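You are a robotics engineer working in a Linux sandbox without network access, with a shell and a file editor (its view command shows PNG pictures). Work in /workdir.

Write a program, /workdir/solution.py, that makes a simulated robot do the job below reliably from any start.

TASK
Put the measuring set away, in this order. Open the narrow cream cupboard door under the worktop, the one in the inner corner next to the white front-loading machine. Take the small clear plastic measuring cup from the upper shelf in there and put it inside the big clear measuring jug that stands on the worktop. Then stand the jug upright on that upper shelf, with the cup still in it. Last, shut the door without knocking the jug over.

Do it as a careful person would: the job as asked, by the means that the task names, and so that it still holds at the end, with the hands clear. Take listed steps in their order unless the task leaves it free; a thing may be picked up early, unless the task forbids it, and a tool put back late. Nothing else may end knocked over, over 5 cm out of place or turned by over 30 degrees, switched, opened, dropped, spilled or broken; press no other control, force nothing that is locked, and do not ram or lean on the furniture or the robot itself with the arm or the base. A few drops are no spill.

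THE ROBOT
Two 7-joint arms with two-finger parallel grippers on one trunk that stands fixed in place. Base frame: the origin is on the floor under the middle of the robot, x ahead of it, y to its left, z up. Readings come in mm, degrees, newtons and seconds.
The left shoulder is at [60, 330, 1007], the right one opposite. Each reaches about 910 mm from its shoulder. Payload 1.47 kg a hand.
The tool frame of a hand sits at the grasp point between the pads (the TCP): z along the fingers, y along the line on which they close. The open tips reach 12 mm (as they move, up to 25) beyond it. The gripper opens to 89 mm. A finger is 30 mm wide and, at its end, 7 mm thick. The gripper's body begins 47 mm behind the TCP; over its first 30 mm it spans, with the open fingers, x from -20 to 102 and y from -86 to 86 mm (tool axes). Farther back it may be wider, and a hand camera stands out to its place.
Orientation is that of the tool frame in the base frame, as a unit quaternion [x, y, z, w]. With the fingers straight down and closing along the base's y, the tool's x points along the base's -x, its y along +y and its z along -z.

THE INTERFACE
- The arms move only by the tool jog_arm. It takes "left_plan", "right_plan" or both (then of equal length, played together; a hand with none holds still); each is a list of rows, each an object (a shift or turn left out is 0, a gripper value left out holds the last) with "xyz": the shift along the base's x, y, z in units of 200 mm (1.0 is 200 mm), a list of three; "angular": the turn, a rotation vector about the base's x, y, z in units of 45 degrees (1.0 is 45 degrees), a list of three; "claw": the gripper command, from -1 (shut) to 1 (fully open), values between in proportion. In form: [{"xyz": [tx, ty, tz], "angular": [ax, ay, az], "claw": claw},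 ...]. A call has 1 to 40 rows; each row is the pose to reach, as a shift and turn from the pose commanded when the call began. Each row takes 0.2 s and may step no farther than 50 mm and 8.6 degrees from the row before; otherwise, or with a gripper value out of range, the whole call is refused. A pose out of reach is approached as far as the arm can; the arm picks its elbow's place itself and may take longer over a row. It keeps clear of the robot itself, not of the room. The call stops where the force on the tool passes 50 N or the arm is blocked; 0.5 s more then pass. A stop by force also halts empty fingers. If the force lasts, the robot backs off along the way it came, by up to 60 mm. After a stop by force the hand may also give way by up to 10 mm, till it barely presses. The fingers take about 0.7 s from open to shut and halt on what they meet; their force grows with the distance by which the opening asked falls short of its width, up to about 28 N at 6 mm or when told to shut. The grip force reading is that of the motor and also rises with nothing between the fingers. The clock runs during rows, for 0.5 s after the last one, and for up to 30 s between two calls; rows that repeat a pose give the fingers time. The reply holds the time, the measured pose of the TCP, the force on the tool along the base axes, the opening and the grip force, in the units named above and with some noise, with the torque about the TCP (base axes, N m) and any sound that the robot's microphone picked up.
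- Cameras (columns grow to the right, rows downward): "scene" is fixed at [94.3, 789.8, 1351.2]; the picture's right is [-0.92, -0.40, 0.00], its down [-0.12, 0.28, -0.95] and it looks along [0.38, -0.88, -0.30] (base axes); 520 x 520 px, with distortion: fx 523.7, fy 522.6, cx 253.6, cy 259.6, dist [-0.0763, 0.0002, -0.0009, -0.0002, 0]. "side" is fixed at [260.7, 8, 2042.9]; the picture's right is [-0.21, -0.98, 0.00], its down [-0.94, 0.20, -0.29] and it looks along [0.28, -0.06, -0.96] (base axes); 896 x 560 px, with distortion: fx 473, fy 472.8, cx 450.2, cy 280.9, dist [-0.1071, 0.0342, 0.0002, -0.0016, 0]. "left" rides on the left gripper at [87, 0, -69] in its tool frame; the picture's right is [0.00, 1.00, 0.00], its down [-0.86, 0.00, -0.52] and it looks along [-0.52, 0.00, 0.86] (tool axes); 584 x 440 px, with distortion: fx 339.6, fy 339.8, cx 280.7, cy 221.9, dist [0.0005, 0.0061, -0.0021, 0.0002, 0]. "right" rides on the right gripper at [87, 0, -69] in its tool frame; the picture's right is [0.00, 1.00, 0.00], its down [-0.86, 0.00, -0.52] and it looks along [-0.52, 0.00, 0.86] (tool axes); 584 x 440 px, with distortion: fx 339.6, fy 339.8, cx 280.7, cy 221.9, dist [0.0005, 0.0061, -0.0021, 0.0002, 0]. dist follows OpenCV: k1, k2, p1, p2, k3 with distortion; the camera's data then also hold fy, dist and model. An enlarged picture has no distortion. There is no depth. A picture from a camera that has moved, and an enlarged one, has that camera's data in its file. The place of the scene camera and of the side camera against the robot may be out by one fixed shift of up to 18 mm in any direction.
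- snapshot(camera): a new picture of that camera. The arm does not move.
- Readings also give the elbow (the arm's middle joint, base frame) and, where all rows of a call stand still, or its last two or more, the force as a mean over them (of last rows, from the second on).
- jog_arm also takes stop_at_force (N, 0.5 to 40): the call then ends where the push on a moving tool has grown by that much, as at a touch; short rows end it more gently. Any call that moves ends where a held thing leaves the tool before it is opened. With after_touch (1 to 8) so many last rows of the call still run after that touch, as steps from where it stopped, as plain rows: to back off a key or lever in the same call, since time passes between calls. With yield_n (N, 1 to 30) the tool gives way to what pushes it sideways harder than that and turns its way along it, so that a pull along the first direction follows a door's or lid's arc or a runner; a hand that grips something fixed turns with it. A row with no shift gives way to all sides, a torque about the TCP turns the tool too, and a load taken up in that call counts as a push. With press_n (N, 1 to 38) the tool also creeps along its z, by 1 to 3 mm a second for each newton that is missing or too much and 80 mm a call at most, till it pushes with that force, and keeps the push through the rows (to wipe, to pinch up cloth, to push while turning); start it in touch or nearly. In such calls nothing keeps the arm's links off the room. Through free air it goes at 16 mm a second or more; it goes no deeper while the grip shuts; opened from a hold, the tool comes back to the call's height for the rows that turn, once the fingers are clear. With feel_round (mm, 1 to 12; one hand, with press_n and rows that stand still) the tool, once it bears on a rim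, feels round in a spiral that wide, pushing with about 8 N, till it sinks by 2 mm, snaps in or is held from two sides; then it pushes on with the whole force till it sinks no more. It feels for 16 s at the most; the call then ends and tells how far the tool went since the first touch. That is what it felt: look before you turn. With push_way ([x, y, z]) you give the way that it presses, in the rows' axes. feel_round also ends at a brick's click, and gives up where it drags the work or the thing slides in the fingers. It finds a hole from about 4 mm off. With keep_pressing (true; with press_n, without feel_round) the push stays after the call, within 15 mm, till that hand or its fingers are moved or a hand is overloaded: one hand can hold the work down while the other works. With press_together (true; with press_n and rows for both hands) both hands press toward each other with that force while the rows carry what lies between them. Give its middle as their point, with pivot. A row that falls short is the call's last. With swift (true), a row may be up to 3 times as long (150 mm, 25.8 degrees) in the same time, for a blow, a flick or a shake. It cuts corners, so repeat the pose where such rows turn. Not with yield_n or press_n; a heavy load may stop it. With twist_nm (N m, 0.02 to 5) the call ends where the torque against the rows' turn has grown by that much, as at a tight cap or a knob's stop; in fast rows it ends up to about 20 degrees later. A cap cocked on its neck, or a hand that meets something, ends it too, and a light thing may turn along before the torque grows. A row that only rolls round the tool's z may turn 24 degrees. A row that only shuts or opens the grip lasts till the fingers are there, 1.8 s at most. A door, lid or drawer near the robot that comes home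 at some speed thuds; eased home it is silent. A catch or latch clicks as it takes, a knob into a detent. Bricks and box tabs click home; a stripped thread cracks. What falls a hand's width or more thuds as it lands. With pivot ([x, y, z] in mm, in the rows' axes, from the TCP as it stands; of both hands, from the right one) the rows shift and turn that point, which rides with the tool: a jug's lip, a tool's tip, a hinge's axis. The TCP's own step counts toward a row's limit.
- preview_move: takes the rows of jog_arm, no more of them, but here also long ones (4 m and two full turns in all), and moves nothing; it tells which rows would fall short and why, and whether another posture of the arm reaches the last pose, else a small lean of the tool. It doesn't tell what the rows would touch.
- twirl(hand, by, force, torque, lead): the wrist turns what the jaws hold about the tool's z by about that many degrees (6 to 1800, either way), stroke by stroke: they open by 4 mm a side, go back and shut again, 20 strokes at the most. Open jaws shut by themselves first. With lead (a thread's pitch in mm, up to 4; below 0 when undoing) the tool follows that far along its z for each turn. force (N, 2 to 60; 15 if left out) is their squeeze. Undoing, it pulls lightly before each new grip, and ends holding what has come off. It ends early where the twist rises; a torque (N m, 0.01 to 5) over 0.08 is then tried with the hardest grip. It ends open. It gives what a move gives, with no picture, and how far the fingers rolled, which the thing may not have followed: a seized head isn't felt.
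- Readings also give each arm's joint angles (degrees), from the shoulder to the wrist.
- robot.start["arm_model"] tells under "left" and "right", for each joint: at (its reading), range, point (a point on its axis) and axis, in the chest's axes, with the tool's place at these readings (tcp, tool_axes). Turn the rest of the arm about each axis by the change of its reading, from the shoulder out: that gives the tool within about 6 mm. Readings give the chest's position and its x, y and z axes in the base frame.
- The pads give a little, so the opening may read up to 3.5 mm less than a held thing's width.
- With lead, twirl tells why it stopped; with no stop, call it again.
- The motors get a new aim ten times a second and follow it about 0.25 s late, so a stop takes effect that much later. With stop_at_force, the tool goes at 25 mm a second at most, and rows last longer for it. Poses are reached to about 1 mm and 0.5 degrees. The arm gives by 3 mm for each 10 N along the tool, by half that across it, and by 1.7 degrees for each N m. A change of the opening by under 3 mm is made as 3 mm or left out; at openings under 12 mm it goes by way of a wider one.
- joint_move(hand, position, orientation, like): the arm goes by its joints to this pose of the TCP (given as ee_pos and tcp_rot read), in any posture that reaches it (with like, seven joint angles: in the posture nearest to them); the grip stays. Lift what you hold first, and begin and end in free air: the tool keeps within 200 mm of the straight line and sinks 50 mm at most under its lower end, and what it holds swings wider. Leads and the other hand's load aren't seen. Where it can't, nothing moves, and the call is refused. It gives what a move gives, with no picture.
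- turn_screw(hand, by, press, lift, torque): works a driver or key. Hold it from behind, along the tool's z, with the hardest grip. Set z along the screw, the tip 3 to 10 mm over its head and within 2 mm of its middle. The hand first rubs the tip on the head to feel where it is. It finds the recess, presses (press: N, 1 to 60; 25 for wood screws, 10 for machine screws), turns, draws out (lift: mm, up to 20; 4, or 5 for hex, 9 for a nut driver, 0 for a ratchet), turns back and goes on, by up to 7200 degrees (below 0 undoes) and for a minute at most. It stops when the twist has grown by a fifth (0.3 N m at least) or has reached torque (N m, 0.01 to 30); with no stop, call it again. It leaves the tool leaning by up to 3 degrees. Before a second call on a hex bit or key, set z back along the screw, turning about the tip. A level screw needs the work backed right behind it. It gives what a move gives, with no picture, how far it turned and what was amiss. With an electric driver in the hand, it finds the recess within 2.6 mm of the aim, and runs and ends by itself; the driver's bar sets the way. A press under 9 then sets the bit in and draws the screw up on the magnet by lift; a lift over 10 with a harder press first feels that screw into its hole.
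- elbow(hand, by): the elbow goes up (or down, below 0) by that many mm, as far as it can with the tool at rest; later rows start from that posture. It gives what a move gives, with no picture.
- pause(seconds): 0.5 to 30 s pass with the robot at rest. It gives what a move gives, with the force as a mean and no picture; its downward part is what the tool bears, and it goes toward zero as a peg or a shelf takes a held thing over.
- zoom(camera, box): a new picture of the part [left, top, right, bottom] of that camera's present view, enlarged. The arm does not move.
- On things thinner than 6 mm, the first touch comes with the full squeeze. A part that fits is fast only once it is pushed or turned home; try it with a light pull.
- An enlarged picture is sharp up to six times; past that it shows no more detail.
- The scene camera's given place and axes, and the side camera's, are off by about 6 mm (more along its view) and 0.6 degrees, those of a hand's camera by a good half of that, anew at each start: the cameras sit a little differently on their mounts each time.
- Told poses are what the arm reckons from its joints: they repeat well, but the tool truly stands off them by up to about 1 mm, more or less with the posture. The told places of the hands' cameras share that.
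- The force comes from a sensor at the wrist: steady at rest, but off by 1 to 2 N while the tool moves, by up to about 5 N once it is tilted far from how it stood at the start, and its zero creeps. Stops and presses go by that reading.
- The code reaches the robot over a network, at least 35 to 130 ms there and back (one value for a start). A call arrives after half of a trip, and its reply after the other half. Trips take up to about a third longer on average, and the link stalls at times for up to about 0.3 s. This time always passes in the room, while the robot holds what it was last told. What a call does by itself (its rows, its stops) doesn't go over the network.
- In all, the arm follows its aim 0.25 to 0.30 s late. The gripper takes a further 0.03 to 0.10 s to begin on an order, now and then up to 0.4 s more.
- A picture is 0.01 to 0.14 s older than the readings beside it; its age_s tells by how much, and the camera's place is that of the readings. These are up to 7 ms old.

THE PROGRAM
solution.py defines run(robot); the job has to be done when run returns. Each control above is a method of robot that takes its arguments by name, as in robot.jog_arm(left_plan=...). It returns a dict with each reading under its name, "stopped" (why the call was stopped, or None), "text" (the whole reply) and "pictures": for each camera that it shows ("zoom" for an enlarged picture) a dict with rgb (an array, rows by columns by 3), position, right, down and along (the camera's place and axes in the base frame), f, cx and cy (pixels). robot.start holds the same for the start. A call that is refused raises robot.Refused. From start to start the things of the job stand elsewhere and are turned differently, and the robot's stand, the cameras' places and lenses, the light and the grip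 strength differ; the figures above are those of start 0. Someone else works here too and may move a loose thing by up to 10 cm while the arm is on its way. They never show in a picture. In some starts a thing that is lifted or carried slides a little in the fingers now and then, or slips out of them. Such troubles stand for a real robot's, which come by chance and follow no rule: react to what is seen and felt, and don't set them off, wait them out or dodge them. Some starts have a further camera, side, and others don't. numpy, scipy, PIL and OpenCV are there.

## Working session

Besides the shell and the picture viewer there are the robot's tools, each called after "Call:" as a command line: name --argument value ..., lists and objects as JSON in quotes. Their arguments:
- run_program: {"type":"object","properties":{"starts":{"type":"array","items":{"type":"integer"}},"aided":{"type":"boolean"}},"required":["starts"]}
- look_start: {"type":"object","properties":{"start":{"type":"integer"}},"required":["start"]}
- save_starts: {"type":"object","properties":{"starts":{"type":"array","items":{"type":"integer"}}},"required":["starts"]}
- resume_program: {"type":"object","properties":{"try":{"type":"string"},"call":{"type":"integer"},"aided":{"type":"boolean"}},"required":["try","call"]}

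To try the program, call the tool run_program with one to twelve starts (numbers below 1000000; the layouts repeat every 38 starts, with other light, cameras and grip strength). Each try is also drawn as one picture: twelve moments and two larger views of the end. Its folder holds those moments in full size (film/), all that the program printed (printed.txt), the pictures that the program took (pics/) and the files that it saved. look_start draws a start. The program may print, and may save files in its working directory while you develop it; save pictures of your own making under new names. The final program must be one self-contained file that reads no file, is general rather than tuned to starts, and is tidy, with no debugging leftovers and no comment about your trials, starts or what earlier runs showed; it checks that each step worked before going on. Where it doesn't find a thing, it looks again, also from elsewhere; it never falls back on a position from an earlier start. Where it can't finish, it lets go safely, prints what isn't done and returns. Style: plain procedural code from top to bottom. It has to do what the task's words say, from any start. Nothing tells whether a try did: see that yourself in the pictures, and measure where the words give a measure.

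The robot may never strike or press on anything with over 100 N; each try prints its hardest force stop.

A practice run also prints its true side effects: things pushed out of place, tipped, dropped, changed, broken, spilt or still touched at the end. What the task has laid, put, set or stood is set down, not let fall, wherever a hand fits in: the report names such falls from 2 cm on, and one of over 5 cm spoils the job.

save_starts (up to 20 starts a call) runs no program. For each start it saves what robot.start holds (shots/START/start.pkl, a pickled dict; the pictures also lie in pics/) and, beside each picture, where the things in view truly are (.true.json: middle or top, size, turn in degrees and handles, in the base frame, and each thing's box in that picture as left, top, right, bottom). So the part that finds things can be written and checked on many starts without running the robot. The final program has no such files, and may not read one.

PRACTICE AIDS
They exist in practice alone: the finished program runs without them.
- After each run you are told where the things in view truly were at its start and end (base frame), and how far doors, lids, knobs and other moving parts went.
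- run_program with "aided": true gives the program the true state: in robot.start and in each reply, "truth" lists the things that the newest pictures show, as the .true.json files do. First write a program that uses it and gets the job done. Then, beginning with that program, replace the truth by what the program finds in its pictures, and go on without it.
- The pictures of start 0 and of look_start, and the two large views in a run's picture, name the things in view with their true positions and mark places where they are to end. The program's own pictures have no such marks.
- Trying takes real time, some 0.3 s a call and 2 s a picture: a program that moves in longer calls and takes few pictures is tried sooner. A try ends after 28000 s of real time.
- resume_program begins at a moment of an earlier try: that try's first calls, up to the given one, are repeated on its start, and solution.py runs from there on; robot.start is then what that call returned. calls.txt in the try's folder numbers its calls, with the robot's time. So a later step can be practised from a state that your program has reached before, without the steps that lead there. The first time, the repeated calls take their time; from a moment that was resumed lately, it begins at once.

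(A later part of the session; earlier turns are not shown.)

```bash
cd /workdir/dev; cat src/30_move.py src/40_see.py src/50_door.py
```

```text
# ---------------------------------------------------------------- moving

def joints_of(job, side):
    return np.array(job["reading"][side + "_joint angles"], float)


def gap_of(job, side):
    return job["reading"][side + "_finger_gap"]


def force_on(job, side):
    return job["base"][:3, :3] @ job["reading"][side + "_force"]


def tool_pose(job, side):
    pose = shift(*job["reading"][side + "_ee_pos"])
    pose[:3, :3] = Rotation.from_quat(job["reading"][side + "_tcp_rot"]).as_matrix()
    return job["base"] @ pose


def jog(job, side, poses, **stops):
    """One call of jog_arm through the poses; tells whether it ran to its end."""
    moves, turns = difference(job["room"] @ tool_pose(job, side), job["room"] @ poses)
    rows = [{"xyz": (move / 200).tolist(), "angular": (turn / 45).tolist()} for move, turn in zip(moves, turns)]
    job["reading"] = job["robot"].jog_arm(**{side + "_plan": rows}, **stops)
    return job["reading"]["stopped"] is None


def glide(job, side, poses, speed=30.0, **stops):
    """Move through the poses at up to speed mm a row, easing in and out; tells whether it got to the end."""
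    way = [tool_pose(job, side)]
    for pose in np.reshape(poses, (-1, 4, 4)):
        way.extend(between(way[-1], pose, 1.0, 0.2))
    rows, done = [], 0
    while done < len(way) - 1:
        done += int(min(speed, 3 + np.sqrt(20 * done), 2 + np.sqrt(12 * (len(way) - done))))
        rows.append(way[min(done, len(way) - 1)])
    return all(jog(job, side, part, **stops) for part in np.array_split(rows, (len(rows) + 39) // 40))


def set_gap(job, side, gap):
    job["reading"] = job["robot"].jog_arm(**{side + "_plan": [{"claw": float(2 * gap / WIDE_OPEN - 1)}]})
    return gap_of(job, side)


def set_elbow(job, side, posture):
    """Swing the elbow toward a posture, if there is room; the robot stops 4 mm short of what is asked."""
    arm = job["arms"][side]
    for _ in range(2):
        now = joints_of(job, side)[None]
        postures, eases = swing(arm, now, posture)
        rise = float(elbow_height(arm, postures[:, -1])[0] - elbow_height(arm, now)[0])
        if (abs(rise) < 2 or np.abs(postures[:, -1] - now).max() < 2
                or free_margins(job, side, postures, eases)[0].min() < LEAST - 4):
            return
        job["reading"] = job["robot"].elbow(hand=side, by=rise + 4 * np.sign(rise))


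def settle_elbow(job, side, task, way):
    """Swing the elbow to where the way has the most room; tells whether that is enough."""
    arm, amounts = job["arms"][side], np.linspace(-60, 60, 41)
    joints = np.tile(joints_of(job, side), (len(amounts), 1))
    postures, eases = swing(arm, joints, joints + amounts[:, None] * raising(arm, joints))
    room = np.minimum(free_margins(job, side, postures, eases)[0].min(1),
                      task_margins(job, side, task, np.tile(way, (len(amounts), 1, 1, 1)), postures[:, -1]))
    best = np.argmax(np.minimum(room, AMPLE) - np.abs(amounts) / 10)
    if room[best] > LEAST - 2:
        set_elbow(job, side, postures[best, -1])
    return task_margins(job, side, task, way[None], joints_of(job, side))[0] > LEAST - 3


def make_room(job, side):
    """Go straight out of a tight spot, the way that gains the most room."""
    directions = job["random"].normal(size=(120, 3))
    lengths = np.linspace(0, 140, 15)
    moves = directions.T[:, :, None] / np.linalg.norm(directions, axis=1)[:, None] * lengths
    ways = shift(*moves) @ tool_pose(job, side)
    room = margins(job, side, *follow(job["arms"][side], joints_of(job, side), ways), gap_of(job, side), held_balls(job))
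    lowest = np.minimum.accumulate(room, axis=1)
    merit = np.where(lowest > room[:, :1] - 1, np.minimum(room, 2 * AMPLE) - lengths / 6, -1e3)
    way, step = np.unravel_index(np.argmax(merit), merit.shape)
    if step and room[0, 0] < 1.5 * AMPLE:
        glide(job, side, ways[way, step], 20)


def drive(job, side, task, route):
    """Go along a planned route, checking on the way that the rest of it still has room."""
    arm = job["arms"][side]
    if job["held"] is None and abs(gap_of(job, side) - job["travel gap"]) > 4:
        set_gap(job, side, job["travel gap"])
    postures = route["postures"]
    for leg, posture in zip(leg_poses(job, side, postures[:-1], postures[1:]), postures[1:]):
        if free_margins(job, side, *follow(arm, joints_of(job, side), leg[None]))[0].min() < LEAST - 4:
            return False
        if not glide(job, side, leg, 38 if job["held"] is None else 28):
            return False
        set_elbow(job, side, posture)
    move, turn = difference(tool_pose(job, side), route["way"][0])
    return np.linalg.norm(move) < 8 and np.linalg.norm(turn) < 3 and settle_elbow(job, side, task, route["way"])


def still_held(job, side):
    """Whether the hand holds something; a thing that has slipped out is forgotten."""
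    if gap_of(job, side) < 1.5:
        job["held"] = None
    return job["held"] is not None


def reach_with(job, side, task):
    """Bring one hand to the beginning of one of the task's ways; that way, or None."""
    loaded = job["held"] is not None
    for _ in range(4 if task else 0):
        job["travel gap"] = gap_of(job, side) if loaded else task["gap"]
        make_room(job, side)
        route = plan_route(job, side, task) or plan_route(job, side, task)
        if route is None:
            return None
        job["parked"].discard(side)
        arrived = drive(job, side, task, route)
        if loaded and not still_held(job, side):
            return None
        if arrived:
            return route["way"]
    return None


def parking_postures(job, dice, side):
    """Folded postures, turned to various sides, and how well each keeps out of the corner."""
    postures = np.hstack(spread(dice, (-100, 40), (-35, -20), (0, 0), (75, 90), (0, 0), (95, 115), (-130, 130)))
    places = forward(job["arms"][side], postures)[0][:, :2, 3]
    return postures, np.minimum(np.linalg.norm(places - [-100, -300], axis=1), 620) / 5 - np.abs(postures[:, 0]) / 10


def parking_task(job, dice, side):
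    postures, liking = parking_postures(job, dice, side)
    return make_task(forward(job["arms"][side], postures)[0][:, None], gap_of(job, side), liking=liking)


def park(job, side):
    if side not in job["parked"] and reach_with(job, side, options(job, side, parking_task, side)) is not None:
        job["parked"].add(side)


def options_alone(job, side, maker, *details):
    """The options that an arm has once the other one is parked."""
    other = SIDES[side == "left"]
    if other not in job["parked"]:
        postures, liking = parking_postures(job, job["random"].random((200, 7)), other)
        job = {**job, "reading": {**job["reading"], other + "_joint angles": postures[np.argmax(liking)]}}
    return options(job, side, maker, *details)


def reach(job, maker, *details):
    """Bring the hand that suits a task best to its beginning; the hand and the way, or two None."""
    ranked = []
    for side in SIDES:
        task = options_alone(job, side, maker, *details)
        if task:
            ranked.append((merits_of(task).max() - 15 * (side in job["parked"]), side, task))
    for _, side, task in sorted(ranked, key=lambda entry: -entry[0]):
        park(job, SIDES[side == "left"])
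        way = reach_with(job, side, task)
        if way is not None:
            return side, way
    return None, None


# ---------------------------------------------------------------- pictures

def as_view(job, picture):
    """A picture without distortion, with its lens matrix and the camera's pose in the room."""
    lens = np.array([[picture["f"], 0, picture["cx"]], [0, picture.get("fy", picture["f"]), picture["cy"]], [0, 0, 1]])
    rgb = np.ascontiguousarray(picture["rgb"])
    if picture.get("dist") is not None:
        maps = cv2.initUndistortRectifyMap(lens, np.array(picture["dist"]), None, lens, rgb.shape[1::-1], cv2.CV_32FC1)
        rgb = cv2.remap(rgb, *maps, cv2.INTER_CUBIC, borderMode=cv2.BORDER_REPLICATE)
    pose = shift(*picture["position"])
    pose[:3, :3] = Rotation.from_matrix(np.transpose([picture[k] for k in ("right", "down", "along")])).as_matrix()
    return {"rgb": rgb, "lens": lens, "pose": job["base"] @ pose}


def project(view, points):
    """Pixels of points of the room; those behind the camera land far outside."""
    seen = (np.asarray(points, float) - view["pose"][:3, 3]) @ view["pose"][:3, :3] @ view["lens"].T
    return np.where(seen[..., 2:] > 5, seen[..., :2] / np.maximum(seen[..., 2:], 5), -1e4)


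def snapshot(job, camera):
    return as_view(job, job["robot"].snapshot(camera=camera)["pictures"][camera])


def zoom_on(job, side, centre, radius):
    """An enlarged picture, by a hand's camera, of a ball of the room; None if that is out of its view."""
    view = {**as_view(job, job["start"]["pictures"][side]), "pose": tool_pose(job, side) @ CAMERA}
    middle, size = project(view, centre), np.array(view["rgb"].shape[1::-1])
    if (middle < 0).any() or (middle > size).any():
        return None
    half = size * np.clip(radius * view["lens"][0, 0] / ((centre - view["pose"][:3, 3]) @ view["pose"][:3, 2]) / size[1],
                          1 / 12, 1 / 2)
    middle = np.clip(middle, half, size - half)
    box = np.concatenate([middle - half, middle + half]).round().astype(int).tolist()
    return as_view(job, job["robot"].zoom(camera=side, box=box)["pictures"]["zoom"])


def look_task(job, dice, target, distances, yaws, pitches, rolls=(-180, 180)):
    """Point the hand's camera at the target; the middles of the ranges are liked best."""
    distance, yaw, pitch, roll, aside, over = spread(dice, distances, yaws, pitches, rolls, (-8, 8), (0, 8))
    camera = (shift(*target) @ aim(yaw, pitch, roll + 90) @ shift(z=-distance) @ spin("y", aside) @ spin("x", -over))
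    return make_task(camera @ np.linalg.inv(CAMERA), WIDE_OPEN, liking=-20 * ((dice[:, :3] - 0.5) ** 2).sum(1))


def sample(image, pixels):
    """The image's values at these pixels, zero outside of it."""
    flat = np.reshape(pixels, (-1, 2)).astype(np.float32)
    padded = np.resize(flat, (len(flat) // 1000 + 1, 1000, 2))
    values = cv2.remap(image, padded, None, cv2.INTER_LINEAR).reshape(-1, *image.shape[2:])
    return values[:len(flat)].reshape(*np.shape(pixels)[:-1], *image.shape[2:])


def grid(xs, ys, z):
    return np.stack(np.broadcast_arrays(np.asarray(xs)[:, None], ys, z), -1).astype(float)


def find_plant(job, view):
    """Note where the pot plant stands, by the green of its leaves."""
    red, green, blue = cv2.blur(view["rgb"], (3, 3)).astype(float).transpose(2, 0, 1)
    leaves = ((green > red) & (green > 1.35 * blue + 5)).astype(np.float32)
    places = grid(np.arange(0, 640, 5), np.arange(-900, 300, 5), WORKTOP + 165)
    cover = cv2.GaussianBlur(sample(leaves, project(view, places)), (0, 0), 10)
    if cover.max() > 0.2:
        job["things"]["plant"] = shift(*places.reshape(-1, 3)[cover.argmax(), :2], WORKTOP)


# ---------------------------------------------------------------- the door

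def widest_door(job):
    """How far the door can open before it comes near the robot's trunk."""
    angles = np.arange(30, DOOR_WIDEST + 1)
    edge = apply(job["room"] @ spin("z", -angles), np.array([[0, -DOOR_WIDTH, 710], [DOOR_THICKNESS, -DOOR_WIDTH, 710]]))
    clear = np.minimum.accumulate(box_distance(edge.T, TRUNK).min(0)) > 12
    return float(angles[clear].max(initial=30))


def knob_task(job, dice, end):
    """Come up to the knob, draw the door to the angle end, and back off."""
    around, lean, skew = spread(dice, (-200, 200), (-42, 42), (-12, 12))
    door = np.concatenate([np.full(3, job["door"]), np.linspace(job["door"], end, 7), np.full(2, end)])
    back = np.array([66, 44, 22] + [0] * 7 + [18, 36]) + 14
    ways = spin("z", -door) @ shift(*KNOB) @ spin("x", around) @ aim(skew, lean) @ shift(z=-back)
    return make_task(ways, 56, 3, -(np.abs(lean) / 6 + np.abs(skew) / 3), door=door, busy=("door",))


def pushing_poses(door, face, radius, height, turn):
    """Poses of shut fingers that just touch the door's outer (face -1) or inner (face 1) side at these angles."""
    local = spin("z", door) @ turn
    tip = tip_reach(0)
    corners = apply(local, np.array([[x, y, z] for x in (-15, 15) for y in (-7, 7) for z in np.linspace(-45, 0, 10)]))
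    nearest = np.where(corners[..., 2] + height[..., None] < DOOR_TOP + 3, face * corners[..., 0], 1e3).min(-1)
    return (spin("z", -door) @ shift(DOOR_THICKNESS * (face > 0) - face * nearest, -radius, height) @ local
            @ shift(z=-tip))


def widen_task(job, dice, end):
    """Dip the fingers behind the top of the door, sweep it to the angle end, and lift them out."""
    yaw, follow_door, pitch, roll, radius = spread(dice, (-180, 180), (0, 1), (55, 90), (-180, 180), (270, 335))
    sweep = np.linspace(job["door"] - 5, end, 12)
    hand = np.concatenate([np.full(3, sweep[0]), sweep, np.full(4, end - 3)])
    door = np.maximum(np.maximum.accumulate(hand), job["door"])
    lift = np.array([90, 60, 30] + [0] * 13 + [30, 60, 90])
    turn = aim(yaw - follow_door * (hand - end), pitch, roll)
    ways = shift(z=lift) @ pushing_poses(hand, 1, radius, np.full(1, DOOR_TOP - 24), turn)
    return make_task(ways, 0, 3, pitch / 8, door=door, busy=("door",))


def shut_task(job, dice, end):
    """Dip the fingers before the door, push it to the angle end, and back off."""
    yaw, last_yaw, pitch, last_pitch, roll, radius, drop = spread(
        dice, (-90, 90), (-60, 60), (35, 90), (15, 50 if end < 10 else 90), (-180, 180), (200, 275), (40, 90))
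    part = np.concatenate([np.zeros(3), np.linspace(0, 1, 16), np.ones(2)])
    hand = job["door"] + 5 + part * (end - job["door"] - 5) + np.array([0] * 19 + [6, 12])
    door = np.minimum(np.minimum.accumulate(hand), job["door"])
    lift = np.array([90, 60, 30] + [0] * 18)
    turn = aim(yaw + part * (last_yaw - yaw), pitch + part * (last_pitch - pitch), roll)
    height = DOOR_TOP - 26 - part * (drop - 26) * (end < 10)
    ways = shift(z=lift) @ pushing_poses(hand, -1, radius, height, turn)
    liking = radius / 10 - np.abs(last_yaw) / 6 - np.abs(last_yaw - yaw) / 20
    return make_task(ways, 0, 18, liking, door=door, busy=("door",))


def crack_door(job):
    """Draw the door ajar by its knob."""
    side, way = reach(job, knob_task, AJAR)
    if side is None or not glide(job, side, way[:3]):
        return False
    glide(job, side, way[3], stop_at_force=10)
    gripped = abs(set_gap(job, side, 0) - KNOB_WIDTH) < 6
    if gripped:
        begin = tool_pose(job, side)
        glide(job, side, way[4:10] @ np.linalg.inv(way[3]) @ begin, 10)
        gripped = gap_of(job, side) > KNOB_WIDTH / 2
        job["door"] -= difference(begin, tool_pose(job, side))[1][2]
    set_gap(job, side, 56)
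    glide(job, side, tool_pose(job, side) @ shift(z=-36))
    return gripped


def widen_door(job):
    side, way = reach(job, widen_task, widest_door(job))
    if side is None:
        return False
    swept = glide(job, side, way[:4], 20) and glide(job, side, way[4:15], 14)
    job["door"] = widest_door(job)
    glide(job, side, way[15:])
    return swept


def push_door_shut(job):
    side, way = reach(job, shut_task, 0.0)
    if side is None:
        return False
    glide(job, side, way[:4], 20)
    glide(job, side, way[4:17], 16)
    glide(job, side, [way[17], way[18], shift(x=12) @ way[18]], 4, stop_at_force=10)
    print("HOME", tool_pose(job, side)[:3, 3] - way[18, :3, 3])
    job["door"] = 0.0
    glide(job, side, way[19:])
    return True
```

```bash
cd /workdir/dev; cat src/60_ways.py src/70_steps.py
```

```text
# ---------------------------------------------------------------- ways of handling the cup and the jug

def rim_grasp(around, heading, pitch):
    """The tool in the jug's frame, pinching the wall so many degrees from the handle; heading is 90 or -90."""
    sine, cosine = np.sin(np.radians(pitch)), np.cos(np.radians(pitch))
    depth = np.minimum(47 * sine - 20 * cosine - 3, 20)
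    return (spin("z", around) @ shift(JUG_RIM - 3 - 3 * cosine, 0, JUG_HEIGHT - depth) @ spin("y", JUG_TAPER)
            @ aim(heading, pitch))


def handle_grasp(pitch, height):
    """The tool in the jug's frame, gripping the handle from behind."""
    return shift(HANDLE[-1, 0] + 1, 0, height) @ aim(180, pitch) @ shift(z=-10)


def from_above(poses, height):
    return shift(z=np.linspace(height, 0, 4)) @ poses


def from_outside(dice, ways):
    """The ways, each led up to from the mouth of the cupboard."""
    before, aside, rise, turn = spread(dice[:, -4:], (20, 150), (-0.8, 0.8), (0, 0.5), (-35, 35))
    part = np.linspace(1, 0, LEAD_IN, endpoint=False)
    x, y, z = ways[:, :1, :3, 3].transpose(2, 0, 1)
    out = part * np.maximum(x + before, 10)
    lead = shift(x - out, y + aside * out, z + rise * out) @ spin("z", turn * out / 250) @ shift(-x, -y, -z) @ ways[:, :1]
    return np.concatenate([lead, ways], 1)


def jug_task(job, dice, grasps):
    """Come down on the jug in one of the grasps, the steeper the better."""
    chosen = grasps[(dice[:, 0] * 0.9999 * len(grasps)).astype(int)]
    ways = from_above(job["things"]["jug"] @ chosen[:, None], max(90, JUG_HEIGHT + 45 - grasps[:, 2, 3].min()))
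    return make_task(ways, JUG_GAP, 3, -30 * (chosen[:, 2, 2] + 0.5), busy=("jug",))


def cover_task(job, dice, grasp, goal):
    """Lower the held jug, mouth down, over the cup, draw the cup to the goal in it and lift it off."""
    yaw, last_yaw, high_tilt, low_tilt = spread(dice, (-30, 50), (-30, 55), (-25, 15), (-2, 15))
    cup = job["things"]["cup"][:3, 3]
    part = np.concatenate([np.zeros(3), np.linspace(0, 1, 8), np.ones(3)])
    behind = np.array([-5, 40, 40, 40] + [28] * 7 + [45] * 3)
    height = np.array([92, 90, 50] + [16] * 9 + [52, 92])
    tilt = low_tilt + (high_tilt - low_tilt) * (height - 16) / 76
    mouths = (shift(*(cup + part[:, None] * (goal - cup)).T) @ spin("z", yaw + part * (last_yaw - yaw))
              @ shift(behind, 0, height) @ spin("y", tilt) @ shift(-JUG_RIM))
    hold = spin("y", 180) @ shift(z=-JUG_HEIGHT) @ grasp
    mouths = from_outside(dice, mouths @ hold) @ np.linalg.inv(hold)
    spare = np.minimum(np.linalg.norm(mouths[..., :2, 3] - mouths[:, LEAD_IN + 2, None, :2, 3], axis=-1) / 6, 20)
    mouths[..., 1, 3] = mouths[..., 1, 3].clip(WALLS[0] + JUG_RIM + spare, WALLS[1] - JUG_RIM - spare)
    return make_task(mouths @ hold, 22, LEAD_IN + 3, -(np.abs(last_yaw - yaw) + np.abs(high_tilt) + np.abs(low_tilt - 8)) / 10,
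                     load_balls("jug", grasp) - [0, 0, 0, 16], busy=("cup", "jug"))


def cup_side_task(job, dice, cup):
    """Reach into the cupboard and put the fingers round the cup."""
    yaw, pitch, slope = spread(dice, (-35, 50), (12, 50), (5, 45))
    grips = shift(*cup[:3, 3]) @ shift(z=54) @ aim(yaw, pitch) @ shift(z=-3)
    back = np.linspace(85, 0, 4)
    ways = aim(yaw, slope) @ shift(z=-back) @ np.linalg.inv(aim(yaw, slope)) @ grips
    return make_task(from_outside(dice, ways), CUP_GAP, LEAD_IN + 3, busy=("cup",))


def inner_grasp(yaw):
    """The tool in the cup's frame, with the finger tips in its mouth."""
    return shift(z=CUP_HEIGHT + 7) @ aim(yaw, 90)


def cup_top_task(job, dice):
    """Dip the shut fingers into the cup."""
    yaw, = spread(dice, (-200, 200))
    return make_task(from_above(job["things"]["cup"] @ inner_grasp(yaw), 66), 0, 3, busy=("cup",))


def into_jug_task(job, dice):
    """Lower the hand with the cup into the middle of the jug, best spread along its spout; high up it may lean."""
    yaw, toward, lean = spread(dice, (-200, 200), (-200, 200), (0, 20))
    leaning = spin("z", toward) @ spin("y", lean * [1, 0.6, 0.2, 0, 0]) @ spin("z", -toward)
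    heights = JUG_FLOOR + np.array([172, 120, 70, 35, 0])
    ways = job["things"]["jug"] @ shift(-2, 0, heights + CUP_HEIGHT) @ leaning @ shift(z=-CUP_HEIGHT) @ inner_grasp(yaw)
    return make_task(ways, SPREAD_GAP, 4, -25 * np.abs(np.cos(np.radians(yaw))) - lean / 3, busy=("jug",))


def shelf_task(job, dice, grasp):
    """Carry the held jug into the cupboard and lower it on the shelf."""
    x, y, yaw = spread(dice, (135, 260), (-260, -110), (-35, 55))
    jugs = shift(x, y, SHELF) @ spin("z", yaw + 180)
    return make_task(from_outside(dice, from_above(jugs @ grasp, 63)), JUG_GAP, LEAD_IN + 3,
                     np.minimum(x, 180) / 4 - np.abs(y + 185) / 10, load_balls("jug", grasp, 15), busy=("jug", "cup"))


def worktop_task(job, dice, name, grasp, wish=None):
    """Lower a thing on the worktop, handy for the working arm, clear of other things and near a wished pose."""
    x, y, yaw = spread(dice, (42 if name == "jug" else 30, 260), (-720, 60), (-200, 200))
    stands, places = shift(x, y, WORKTOP) @ spin("z", yaw), np.hstack([x, y])
    away = np.linalg.norm(places - job["arms"][job["worker"]]["points"][0, :2], axis=1)
    liking = -((away - 520) / 15) ** 2 - np.abs(places - [110, -250]) @ [1 / 8, 1 / 20]
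    for other, pose in job["things"].items():
        if other != name:
            liking -= np.maximum(POSTS[other][0][1] + 130 - np.linalg.norm(places - pose[:2, 3], axis=1), 0) / 2
    if wish is not None:
        liking -= unlikeness(stands[:, 0], wish)
    return make_task(from_above(stands @ grasp, 75), CUP_GAP, 3, liking, load_balls(name, grasp, 15), busy=(name,))


def unlikeness(a, b):
    move, turn = difference(a, b)
    return np.linalg.norm(move, axis=-1) / 4 + np.linalg.norm(turn, axis=-1)


# ---------------------------------------------------------------- handling

def aimed_anew(job, side, name, task, way):
    """Look at a thing once more; the way corrected for where it stands now, or None if that won't do."""
    planned = job["things"][name]
    if not locate(job, side, name):
        return None
    corrected = job["things"][name] @ np.linalg.inv(planned) @ way
    return corrected if still_fits(job, side, task, way, corrected) else None


def still_fits(job, side, task, way, corrected):
    room = task_margins(job, side, task, np.concatenate([between(way[0], corrected[0], 8, 2), corrected])[None],
                        joints_of(job, side))[0]
    return room > LEAST - 4 and np.linalg.norm(difference(way[-1], corrected[-1])[0]) < 30


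def pick(job, side, name, task):
    """Grip a thing and lift it; tells whether it is in the hand."""
    park(job, SIDES[side == "left"])
    way = reach_with(job, side, task)
    if way is None or not glide(job, side, way[:-3]):
        return False
    last = aimed_anew(job, side, name, task, way[-4:])
    if last is not None:
        if glide(job, side, last[0]) and glide(job, side, last[1:], stop_at_force=4) and set_gap(job, side, 0 if task["gap"] else SPREAD_GAP) > 3:
            job["held"] = name, np.linalg.inv(job["things"].pop(name)) @ last[-1]
            glide(job, side, shift(z=np.array([12, 8, 4, 0])) @ last[::-1], 12)
        else:
            set_gap(job, side, task["gap"])
            glide(job, side, last[0], 20)
    glide(job, side, way[-4::-1], 20)
    return still_held(job, side)


def lower(job, side, way, gap):
    """Carry the held thing along the way until it stands, let go and draw back; tells whether that was done."""
    if not glide(job, side, way[:-3], 20) or not still_held(job, side):
        glide(job, side, way[-4::-1], 20)
        return False
    glide(job, side, [*way[-3:], shift(z=-22) @ way[-1]], 5, stop_at_force=7 if job["held"][0] == "jug" else 2.5)
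    arrived = still_held(job, side) and np.linalg.norm(difference(tool_pose(job, side), way[-1])[0]) < 35
    if arrived:
        (name, grasp), job["held"] = job["held"], None
        stands = way[-1] @ np.linalg.inv(grasp)
        job["things"][name] = shift(*stands[:3, 3]) @ spin("z", heading_of(stands[:, 0]))
        set_gap(job, side, gap)
    glide(job, side, way[-2::-1], 20)
    return arrived


def cover_and_draw(job, side):
    """With the jug in the hand, cover the cup and draw it to the handy spot."""
    for _ in range(3):
        grasp = job["held"][1]
        task = options(job, side, cover_task, grasp, job["handy spot"][:3, 3])
        way = reach_with(job, side, task)
        if way is None or not measure_grasp(job, side):
            return
        corrected = way @ np.linalg.inv(grasp) @ job["held"][1]
        if still_fits(job, side, task, way, corrected):
            if glide(job, side, corrected[:LEAD_IN + 2], 16):
                measure_grasp(job, side)
                if glide(job, side, corrected[LEAD_IN + 2:LEAD_IN + 4], stop_at_force=2.5):
                    measure_grasp(job, side)
                    glide(job, side, corrected[LEAD_IN + 4:], 8)
                    job["things"]["cup"] = job["handy spot"]
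                    measure_grasp(job, side)
                else:
                    glide(job, side, corrected[LEAD_IN + 1::-1], 16)
            return


def set_aside(job, side, wish=None):
    """Stand the held thing on the worktop; tells whether it stands there."""
    name, gap = job["held"][0], gap_of(job, side)
    way = reach_with(job, side, options(job, side, worktop_task, *job["held"], wish))
    opening = JUG_GAP if name == "jug" else CUP_GAP if gap > SPREAD_GAP + 5 else 0
    return way is not None and lower(job, side, way, opening) and locate(job, side, name)


def restage_jug(job, wish=None):
    """Move the jug to where the working arm can do more with it."""
    grasps = rim_grasp(*(part.ravel() for part in np.meshgrid(np.r_[-110:-49:10, 50:111:10], (-90, 90), np.r_[40:91:10])))
    job["turning over"] = False
    for side in sorted(SIDES, key=lambda s: s != job["worker"]):
        task = options_alone(job, side, jug_task, grasps)
        if task:
            job["restaged"] += pick(job, side, "jug", task) and set_aside(job, side, wish)
            break
    if job["held"] is None:
        park(job, SIDES[job["worker"] == "left"])


def leading_on(job, task, held, next_task):
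    """The task of taking a thing, cut down to postures from which a route leads on to the next one; or None."""
    if not task or not next_task:
        return None
    side, others = job["worker"], {name: pose for name, pose in job["things"].items() if name != held[0]}
    apart = spatial.distance.cdist(task["begins"][:, 4:], next_task["begins"][:, 4:], "cityblock")
    merits = merits_of(task) + (merits_of(next_task) - np.maximum(apart - 100, 0) / 4).max(1)
    for _ in range(3):
        posture = task["begins"][np.argmax(merits)]
        alike = np.abs(task["begins"] - posture)[:, 3:].max(1) < 25
        holding = {**job, "held": held, "travel gap": 20, "things": others,
                   "reading": {**job["reading"], side + "_joint angles": posture}}
        if merits.max() > -1e3 and plan_route(holding, side, next_task):
            return {**task, **{key: task[key][alike] for key in ("ways", "liking", "begins", "room")}}
        merits[alike] = -1e3
    return None


def take_jug_for(job, choices, turning_over):
    """Take the jug for one of the choices (grasp, task); tells whether it is held. It may be turned round instead."""
    side, job["turning over"] = job["worker"], turning_over
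    choices = sorted(choices, key=lambda choice: -merits_of(choice[1]).max())
    good = [choice for choice in choices if choice[1]["room"].max() > 0.7 * min(choices[0][1]["room"].max(), AMPLE)]
    for grasp, task in choices if job["restaged"] > 2 else good:
        take = leading_on(job, options(job, side, jug_task, grasp[None]), ("jug", grasp), task)
        if take:
            return pick(job, side, "jug", take)
    for grasp, task in choices:
        take = leading_on(job, options(job, side, worktop_task, "jug", grasp), ("jug", grasp), task)
        if take:
            restage_jug(job, take["ways"][np.argmax(merits_of(take)), -1] @ np.linalg.inv(grasp))
            break
    return False


def choose_worker(job):
    """The arm that reaches the shelf best does the handling; note where it best takes the cup."""
    spots = [(side, shift(x, y, SHELF)) for side in SIDES for x in (110, 160) for y in (-230, -170)]
    merits = [merits_of(options_alone(job, side, cup_side_task, spot)).max()
              - np.linalg.norm(difference(spot, job["things"]["cup"])[0]) / 10 for side, spot in spots]
    job["worker"], job["handy spot"] = spots[np.argmax(merits)]
    park(job, SIDES[job["worker"] == "left"])


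def draw_cup_near(job):
    """Borrow the jug to draw the cup to where the fingers get round it, and put the jug back."""
    side, choices = job["worker"], []
    for grasp in handle_grasp(np.array([10, -6]), np.array([65, 55])):
        task = options(job, side, cover_task, grasp, job["handy spot"][:3, 3])
        choices += [(grasp, task)] if task else []
    print("cover", [f"{task['room'].max():.0f}" for _, task in choices])
    if choices and take_jug_for(job, choices, True):
        cover_and_draw(job, side)
        if still_held(job, side):
            set_aside(job, side)
    job["turning over"] = False
    return bool(choices)


def fetch_cup(job):
    """Take the cup from the shelf and stand it on the worktop; False if it is out of all reach."""
    side, cup = job["worker"], job["things"]["cup"]
    task = options(job, side, cup_side_task, cup)
    print("direct", merits_of(task).max())
    if merits_of(task).max() < 2.4 * LEAST and draw_cup_near(job):
        return True
    if not task:
        return False
    held = "cup", np.linalg.inv(cup) @ task["ways"][np.argmax(task["room"]), -1]
    if pick(job, side, "cup", leading_on(job, task, held, options(job, side, worktop_task, *held))):
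        set_aside(job, side)
    return True


def lower_cup_into_jug(job):
    """Take the cup from the worktop on the spread fingers and stand it in the jug; tells whether it stands there."""
    side = job["worker"]
    if not pick(job, side, "cup", options_alone(job, side, cup_top_task)):
        return False
    for _ in range(3):
        task = options(job, side, into_jug_task)
        way = reach_with(job, side, task)
        way = None if way is None else aimed_anew(job, side, "jug", task, way)
        if way is not None and lower(job, side, way, 0):
            return locate(job, side, "cup")
        if not still_held(job, side) or "jug" not in job["things"]:
            break
    if still_held(job, side):
        set_aside(job, side)
    return False


def nest_cup(job):
    """Bring the cup from the shelf into the jug."""
    for _ in range(10):
        if job["held"] is not None or not (know(job, "jug") and know(job, "cup")):
            return False
        if job["worker"] is None:
            choose_worker(job)
        if job["things"]["cup"][2, 3] < WORKTOP_UNDERSIDE:
            if not fetch_cup(job):
                return False
        elif not options_alone(job, job["worker"], into_jug_task):
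            restage_jug(job)
        elif lower_cup_into_jug(job):
            del job["things"]["cup"]
            return True
    return False


def shelve_jug(job):
    """Stand the jug on the upper shelf."""
    side, choices = job["worker"], []
    for grasp in handle_grasp(np.array([20, 35, 50]), np.array([80, 90, 100])):
        task = options(job, side, shelf_task, grasp)
        choices += [(grasp, task)] if task else []
    print("shelf", [f"{task['room'].max():.0f}" for _, task in choices])
    for _ in range(6 if choices else 0):
        if job["held"] is not None or not know(job, "jug"):
            return False
        if take_jug_for(job, choices, False):
            way = reach_with(job, side, options(job, side, shelf_task, job["held"][1]))
            if way is not None and lower(job, side, way, JUG_GAP):
                return locate(job, side, "jug")
            if still_held(job, side):
                set_aside(job, side)
    return False
```

```bash
cd /workdir/dev; cat harness.py s_handle.py data.py; cat build.sh lg.sh ed.py
```

```text
"""Development only: logs calls and views, gives the truth."""
import os
os.environ['OMP_NUM_THREADS']='1'
import pickle,time,numpy as np,vis,sim
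import main as M
np.set_printoptions(precision=1,suppress=True,linewidth=200)
class Log:
    def __init__(s,robot): s.robot=robot;s.start=robot.start;s.Refused=robot.Refused;s.T={};s.note(robot.start);s.job=None;s.n=0
    def note(s,r):
        t=r.get('truth') or []
        if isinstance(t,dict): t=t.get('things') or sum((v if isinstance(v,list) else v.get('things',[]) for v in t.values() if isinstance(v,(list,dict))),[])
        for x in t: s.T[x['name']]=x
    def __getattr__(s,name):
        f=getattr(s.robot,name)
        def g(**kw):
            r=f(**kw);s.n+=1;s.note(r);j=s.job
            h=kw.get('hand') or ('left' if 'left_plan' in kw else 'right' if 'right_plan' in kw else None)
            rest={k:(len(v) if k.endswith('plan') else v) for k,v in kw.items()}
            if h and j:
                k={**j,'reading':r}
                print(f'  [{s.n}] {name}',rest,'t',r['clock'],'p',M.tool_pose(k,h)[:3,3],'F',M.force_on(k,h),'gap',M.gap_of(k,h),'STOP '+str(r['stopped']) if r.get('stopped') else '',[l for l in r['text'].split('\n') if 'sound' in l.lower() or 'heard' in l.lower()] or '')
            else: print(f'  [{s.n}] {name}',rest)
            return r
        return g
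def layout_of(st):
    best=None
    for s in range(38):
        o=pickle.load(open(f'/workdir/shots/{s}/start.pkl','rb'))
        d=np.abs(o['pictures']['left']['rgb'][::8,::8].astype(float)/o['pictures']['left']['rgb'].mean((0,1))-st['pictures']['left']['rgb'][::8,::8]/st['pictures']['left']['rgb'].mean((0,1))).mean()
        if best is None or d<best[0]: best=(d,s)
    return best[1]
def begin(robot,s=None):
    rb=Log(robot)
    if s is None:
        j=rb.T.get('measuring jug')
        s=min(range(38),key=lambda k:np.linalg.norm(np.subtract(vis.truth(k)['measuring jug']['centre'],j['centre']))) if j else layout_of(robot.start)
    job=sim.new_job(rb,s);rb.job=job;job['things']=sim.true_things(s);job['layout']=s
    print('layout',s,{k:v[:2,3] for k,v in job['things'].items()})
    pr=getattr(M.plan_route,'orig',M.plan_route)
    def plan(job,side,task):
        t=time.time();r=pr(job,side,task);print('   route',side,len(task['room']),r and sim.route_least(job,side,r),round(time.time()-t,1));return r
    plan.orig=pr;M.plan_route=plan
    return job
def true_cup(job):
    c=job['robot'].T.get('egg water measure')
    return None if c is None else np.linalg.inv(sim.room_of(job['layout']))@M.shift(*c['centre'][:2],c['foot_top_z'][0])
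def keep(job,name,view):
    if view is not None:
        n=job['robot'].n
        pickle.dump({**view,'truth':dict(job['robot'].T),'layout':job['layout'],'room':job['room'],'reading':{k:v for k,v in job['reading'].items() if k!='pictures'}},open(f'v{n:03d}_{name}.pkl','wb'))
def true_pose(job,name):
    if name=='cup': return true_cup(job)
    j=job['robot'].T['measuring jug'];X=sim.true_things(job['layout'],job['robot'].T)['jug'];X[2,3]=j['foot_top_z'][0];return X
def report(job,tag):
    T=job['robot'].T;o=[]
    for n,k in (('jug','measuring jug'),('cup','egg water measure')):
        if k in T: X=true_pose(job,n);o.append(f"{n} {X[:3,3]} yaw {M.heading_of(X[:,0]):.0f} tilt {T[k]['tilt']}")
    print('TRUE',tag,' | '.join(o))
def aided_look(job,side,name):
    keep(job,name+'near',M.snapshot(job,side));report(job,'look '+name)
    X=true_pose(job,name)
    if name=='cup': X=M.shift(*X[:3,3])
    job['things'][name]=X;return True
def spy(job):
    """snapshots after grips and releases"""
    sg=getattr(M.set_gap,'orig',M.set_gap);rw=getattr(M.reach_with,'orig',M.reach_with)
    def set_gap(job,side,gap):
        keep(job,'before',M.snapshot(job,side));report(job,'before gap')
        r=sg(job,side,gap);keep(job,'after',M.snapshot(job,side));report(job,'after gap');return r
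    def reach_with(job,side,task):
        if job['held']: keep(job,'held',M.snapshot(job,side));report(job,'held');print('   moment',job['reading'][side+'_moment'],'expected',(M.tool_pose(job,side)@np.linalg.inv(job['held'][1]))[:3,3])
        r=rw(job,side,task)
        if job['held']: keep(job,'held',M.snapshot(job,side));report(job,'arrived');print('   expected',(M.tool_pose(job,side)@np.linalg.inv(job['held'][1]))[:3,3])
        return r
    set_gap.orig=sg;reach_with.orig=rw;M.set_gap=set_gap;M.reach_with=reach_with
def unspy():
    M.set_gap=getattr(M.set_gap,'orig',M.set_gap);M.reach_with=getattr(M.reach_with,'orig',M.reach_with)
SIZE={'jug':(72,125),'cup':(38,70)}
def fresh(job,side,name,tag):
    key={'jug':'measuring jug','cup':'egg water measure'}[name];old=job['robot'].T.pop(key,None)
    v=M.snapshot(job,side);v['belief']={k:x.copy() for k,x in job['things'].items()};v['held']=job['held'];v['side']=side;v['door']=job['door'];keep(job,tag,v)
    if key not in job['robot'].T: print('NOT IN VIEW',name);return False
    report(job,tag);return True
def a_locate(job,side,name):
    if not fresh(job,side,name,name+'near'): job['things'].pop(name);return False
    X=true_pose(job,name)
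    if job['robot'].T[{'jug':'measuring jug','cup':'egg water measure'}[name]]['tilt']>20: print('EVENT tipped',name);raise KeyError('tipped')
    if name=='cup': X=M.shift(*X[:3,3])
    d=np.linalg.norm(X[:3,3]-job['things'][name][:3,3])
    if d>12: print('EVENT moved',name,round(d))
    job['things'][name]=X;return True
def a_know(job,name):
    if name in job['things']: return True
    print('EVENT lost',name);return False
def a_grasp(job,side):
    fresh(job,side,'jug','inhand');j=job['robot'].T['measuring jug'];X=M.tool_pose(job,side)@np.linalg.inv(job['held'][1])
    Y=fit_true_jug(j,job['base'],X);d=M.difference(np.eye(4),np.linalg.inv(X)@Y);print('   in hand off by',d[0],d[1]);job['held']='jug',np.linalg.inv(Y)@M.tool_pose(job,side);return True
def aid(job):
    M.locate,M.know,M.measure_grasp=a_locate,a_know,a_grasp
    lw=getattr(M.lower,'orig',M.lower)
    def lower(job,side,way,gap):
        name=job['held'][0];fresh(job,side,name,'held'+name);print('   expected',(M.tool_pose(job,side)@np.linalg.inv(job['held'][1]))[:3,3]);return lw(job,side,way,gap)
    lower.orig=lw;M.lower=lower
    sh=getattr(M.still_held,'orig',M.still_held)
    def still_held(job,side):
        h=job['held'];r=sh(job,side)
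        if h and not r: print('EVENT slipped',h[0]);fresh(job,side,h[0],'slipped')
        return r
    still_held.orig=sh;M.still_held=still_held

A_=np.linspace(0,2*np.pi,72);HULL=np.vstack([np.c_[48.5*np.cos(A_),48.5*np.sin(A_),0*A_],np.c_[60*np.cos(A_),60*np.sin(A_),145+0*A_],[[-72,0,145],[98,0,20],[101,0,111],[96,0,130],[82,0,136]]])
def fit_true_jug(j,base,X):
    h=M.apply(base,np.array(j['handles'],float))[0];a=np.arange(-25,25,.25);H=M.shift(93.7,0,79.5)
    Y=X@H@M.spin('y',a);Y[:,:3,3]=h;Y=Y@np.linalg.inv(H);z=M.apply(Y,HULL)[...,2]
    Y=Y[np.argmin(np.abs(z.min(1)-j['foot_top_z'][0])+np.abs(z.max(1)-j['foot_top_z'][1]))]
    c=M.apply(base,np.array([j['centre']],float))[0];d=(M.heading_of(h-c)-M.heading_of(Y[:,0])+180)%360-180
    return M.shift(*h)@M.spin('z',d)@M.shift(*-h)@Y
import sys;sys.path.insert(0,'/workdir/dev')
from harness import *
from cups import *
def run(robot):
    job=begin(robot);s=job['layout']
    job['things'].update(plant=M.shift(*PLANTS[s],936),cup=M.shift(*CUPS[s],533))
    aid(job)
    print('crack',M.crack_door(job),job['door'])
    print('widen',M.widen_door(job),job['door'])
    try: print('RESULT',M.nest_cup(job) and M.shelve_jug(job) and M.push_door_shut(job))
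    except KeyError as e: print('RESULT KEYERROR',e)
    print(' '*3000)
from sim import *
import glob,cv2,mont
def views(name,runs='*'):
    for f in sorted(glob.glob(f'/workdir/runs/{runs}/v*_{name}.pkl')):
        v=pickle.load(open(f,'rb'));v['file']=f;yield v
def true_jug(v): return true_things(v['layout'],v['truth'])['jug']
def true_cup(v):
    c=v['truth']['egg water measure'];return np.linalg.inv(room_of(v['layout']))@M.shift(*c['centre'][:2],c['foot_top_z'][0])
def plane(v,X,a,b,ra,rb,fix,res=0.3,g=10):
    A=np.arange(ra[0],ra[1],res);B=np.arange(rb[1],rb[0],-res);P=np.full((len(B),len(A),3),float(fix));P[...,a]=A[None];P[...,b]=B[:,None]
    im=M.sample(v['rgb'],M.project(v,P@X[:3,:3].T+X[:3,3]))[:,:,::-1].copy();o=im.copy()
    for k in range(-1000,1000,g):
        x=int((k-ra[0])/res);y=int((rb[1]-k)/res);c=(255,0,0) if k%(5*g)==0 else (255,255,0)
        cv2.line(o,(x,0),(x,9999),c,1);cv2.line(o,(0,y),(9999,y),c,1)
    im=cv2.addWeighted(im,.85,o,.15,0)
    for k in range(-1000,1000,5*g):
        cv2.putText(im,str(k),(int((k-ra[0])/res),12),0,.45,(0,0,255),1);cv2.putText(im,str(k),(0,int((rb[1]-k)/res)),0,.45,(0,0,255),1)
    return im
#!/bin/bash
cat /workdir/dev/src/*.py > /workdir/dev/main.py
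#!/bin/bash
grep -v "snapshot\|\] zoom\|\] elbow\|^ *$" /workdir/runs/$1/printed.txt | sed "s/jog_arm {'right_plan': //; s/jog_arm {'left_plan': /L/; s/'stop_at_force'/f/; s/  */ /g" | cut -c1-${W:-150}
"""put(file, text): replace the top-level functions defined in text; drop(file, names); sub(file, old, new)"""
import re,subprocess
def span(s,name):
    m=re.search(r'^def '+name+r'\(',s,re.M)
    if not m: return None
    n=re.search(r'^(def |# ----|[A-Z_]+[ ,])',s[m.end():],re.M)
    return m.start(),(m.end()+n.start() if n else len(s))
def path(f):
    import glob;return glob.glob('/workdir/dev/src/'+f+'*')[0]
def put(f,text,after=None):
    p=path(f);s=open(p).read();last=after
    for part in re.split(r'^(?=def )',text,flags=re.M)[1:]:
        name=re.match(r'def (\w+)',part).group(1);part=part.rstrip()+'\n\n\n';sp=span(s,name)
        if sp is None: e=span(s,last)[1] if last else len(s);sp=(e,e)
        s=s[:sp[0]]+part+s[sp[1]:];last=name
    open(p,'w').write(s);build()
def drop(f,*names):
    p=path(f);s=open(p).read()
    for n in names: a,b=span(s,n);s=s[:a]+s[b:]
    open(p,'w').write(s);build()
def sub(f,old,new):
    p=path(f);s=open(p).read();assert old in s,old;open(p,'w').write(s.replace(old,new));build()
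def build(): subprocess.run('/workdir/dev/build.sh')
```

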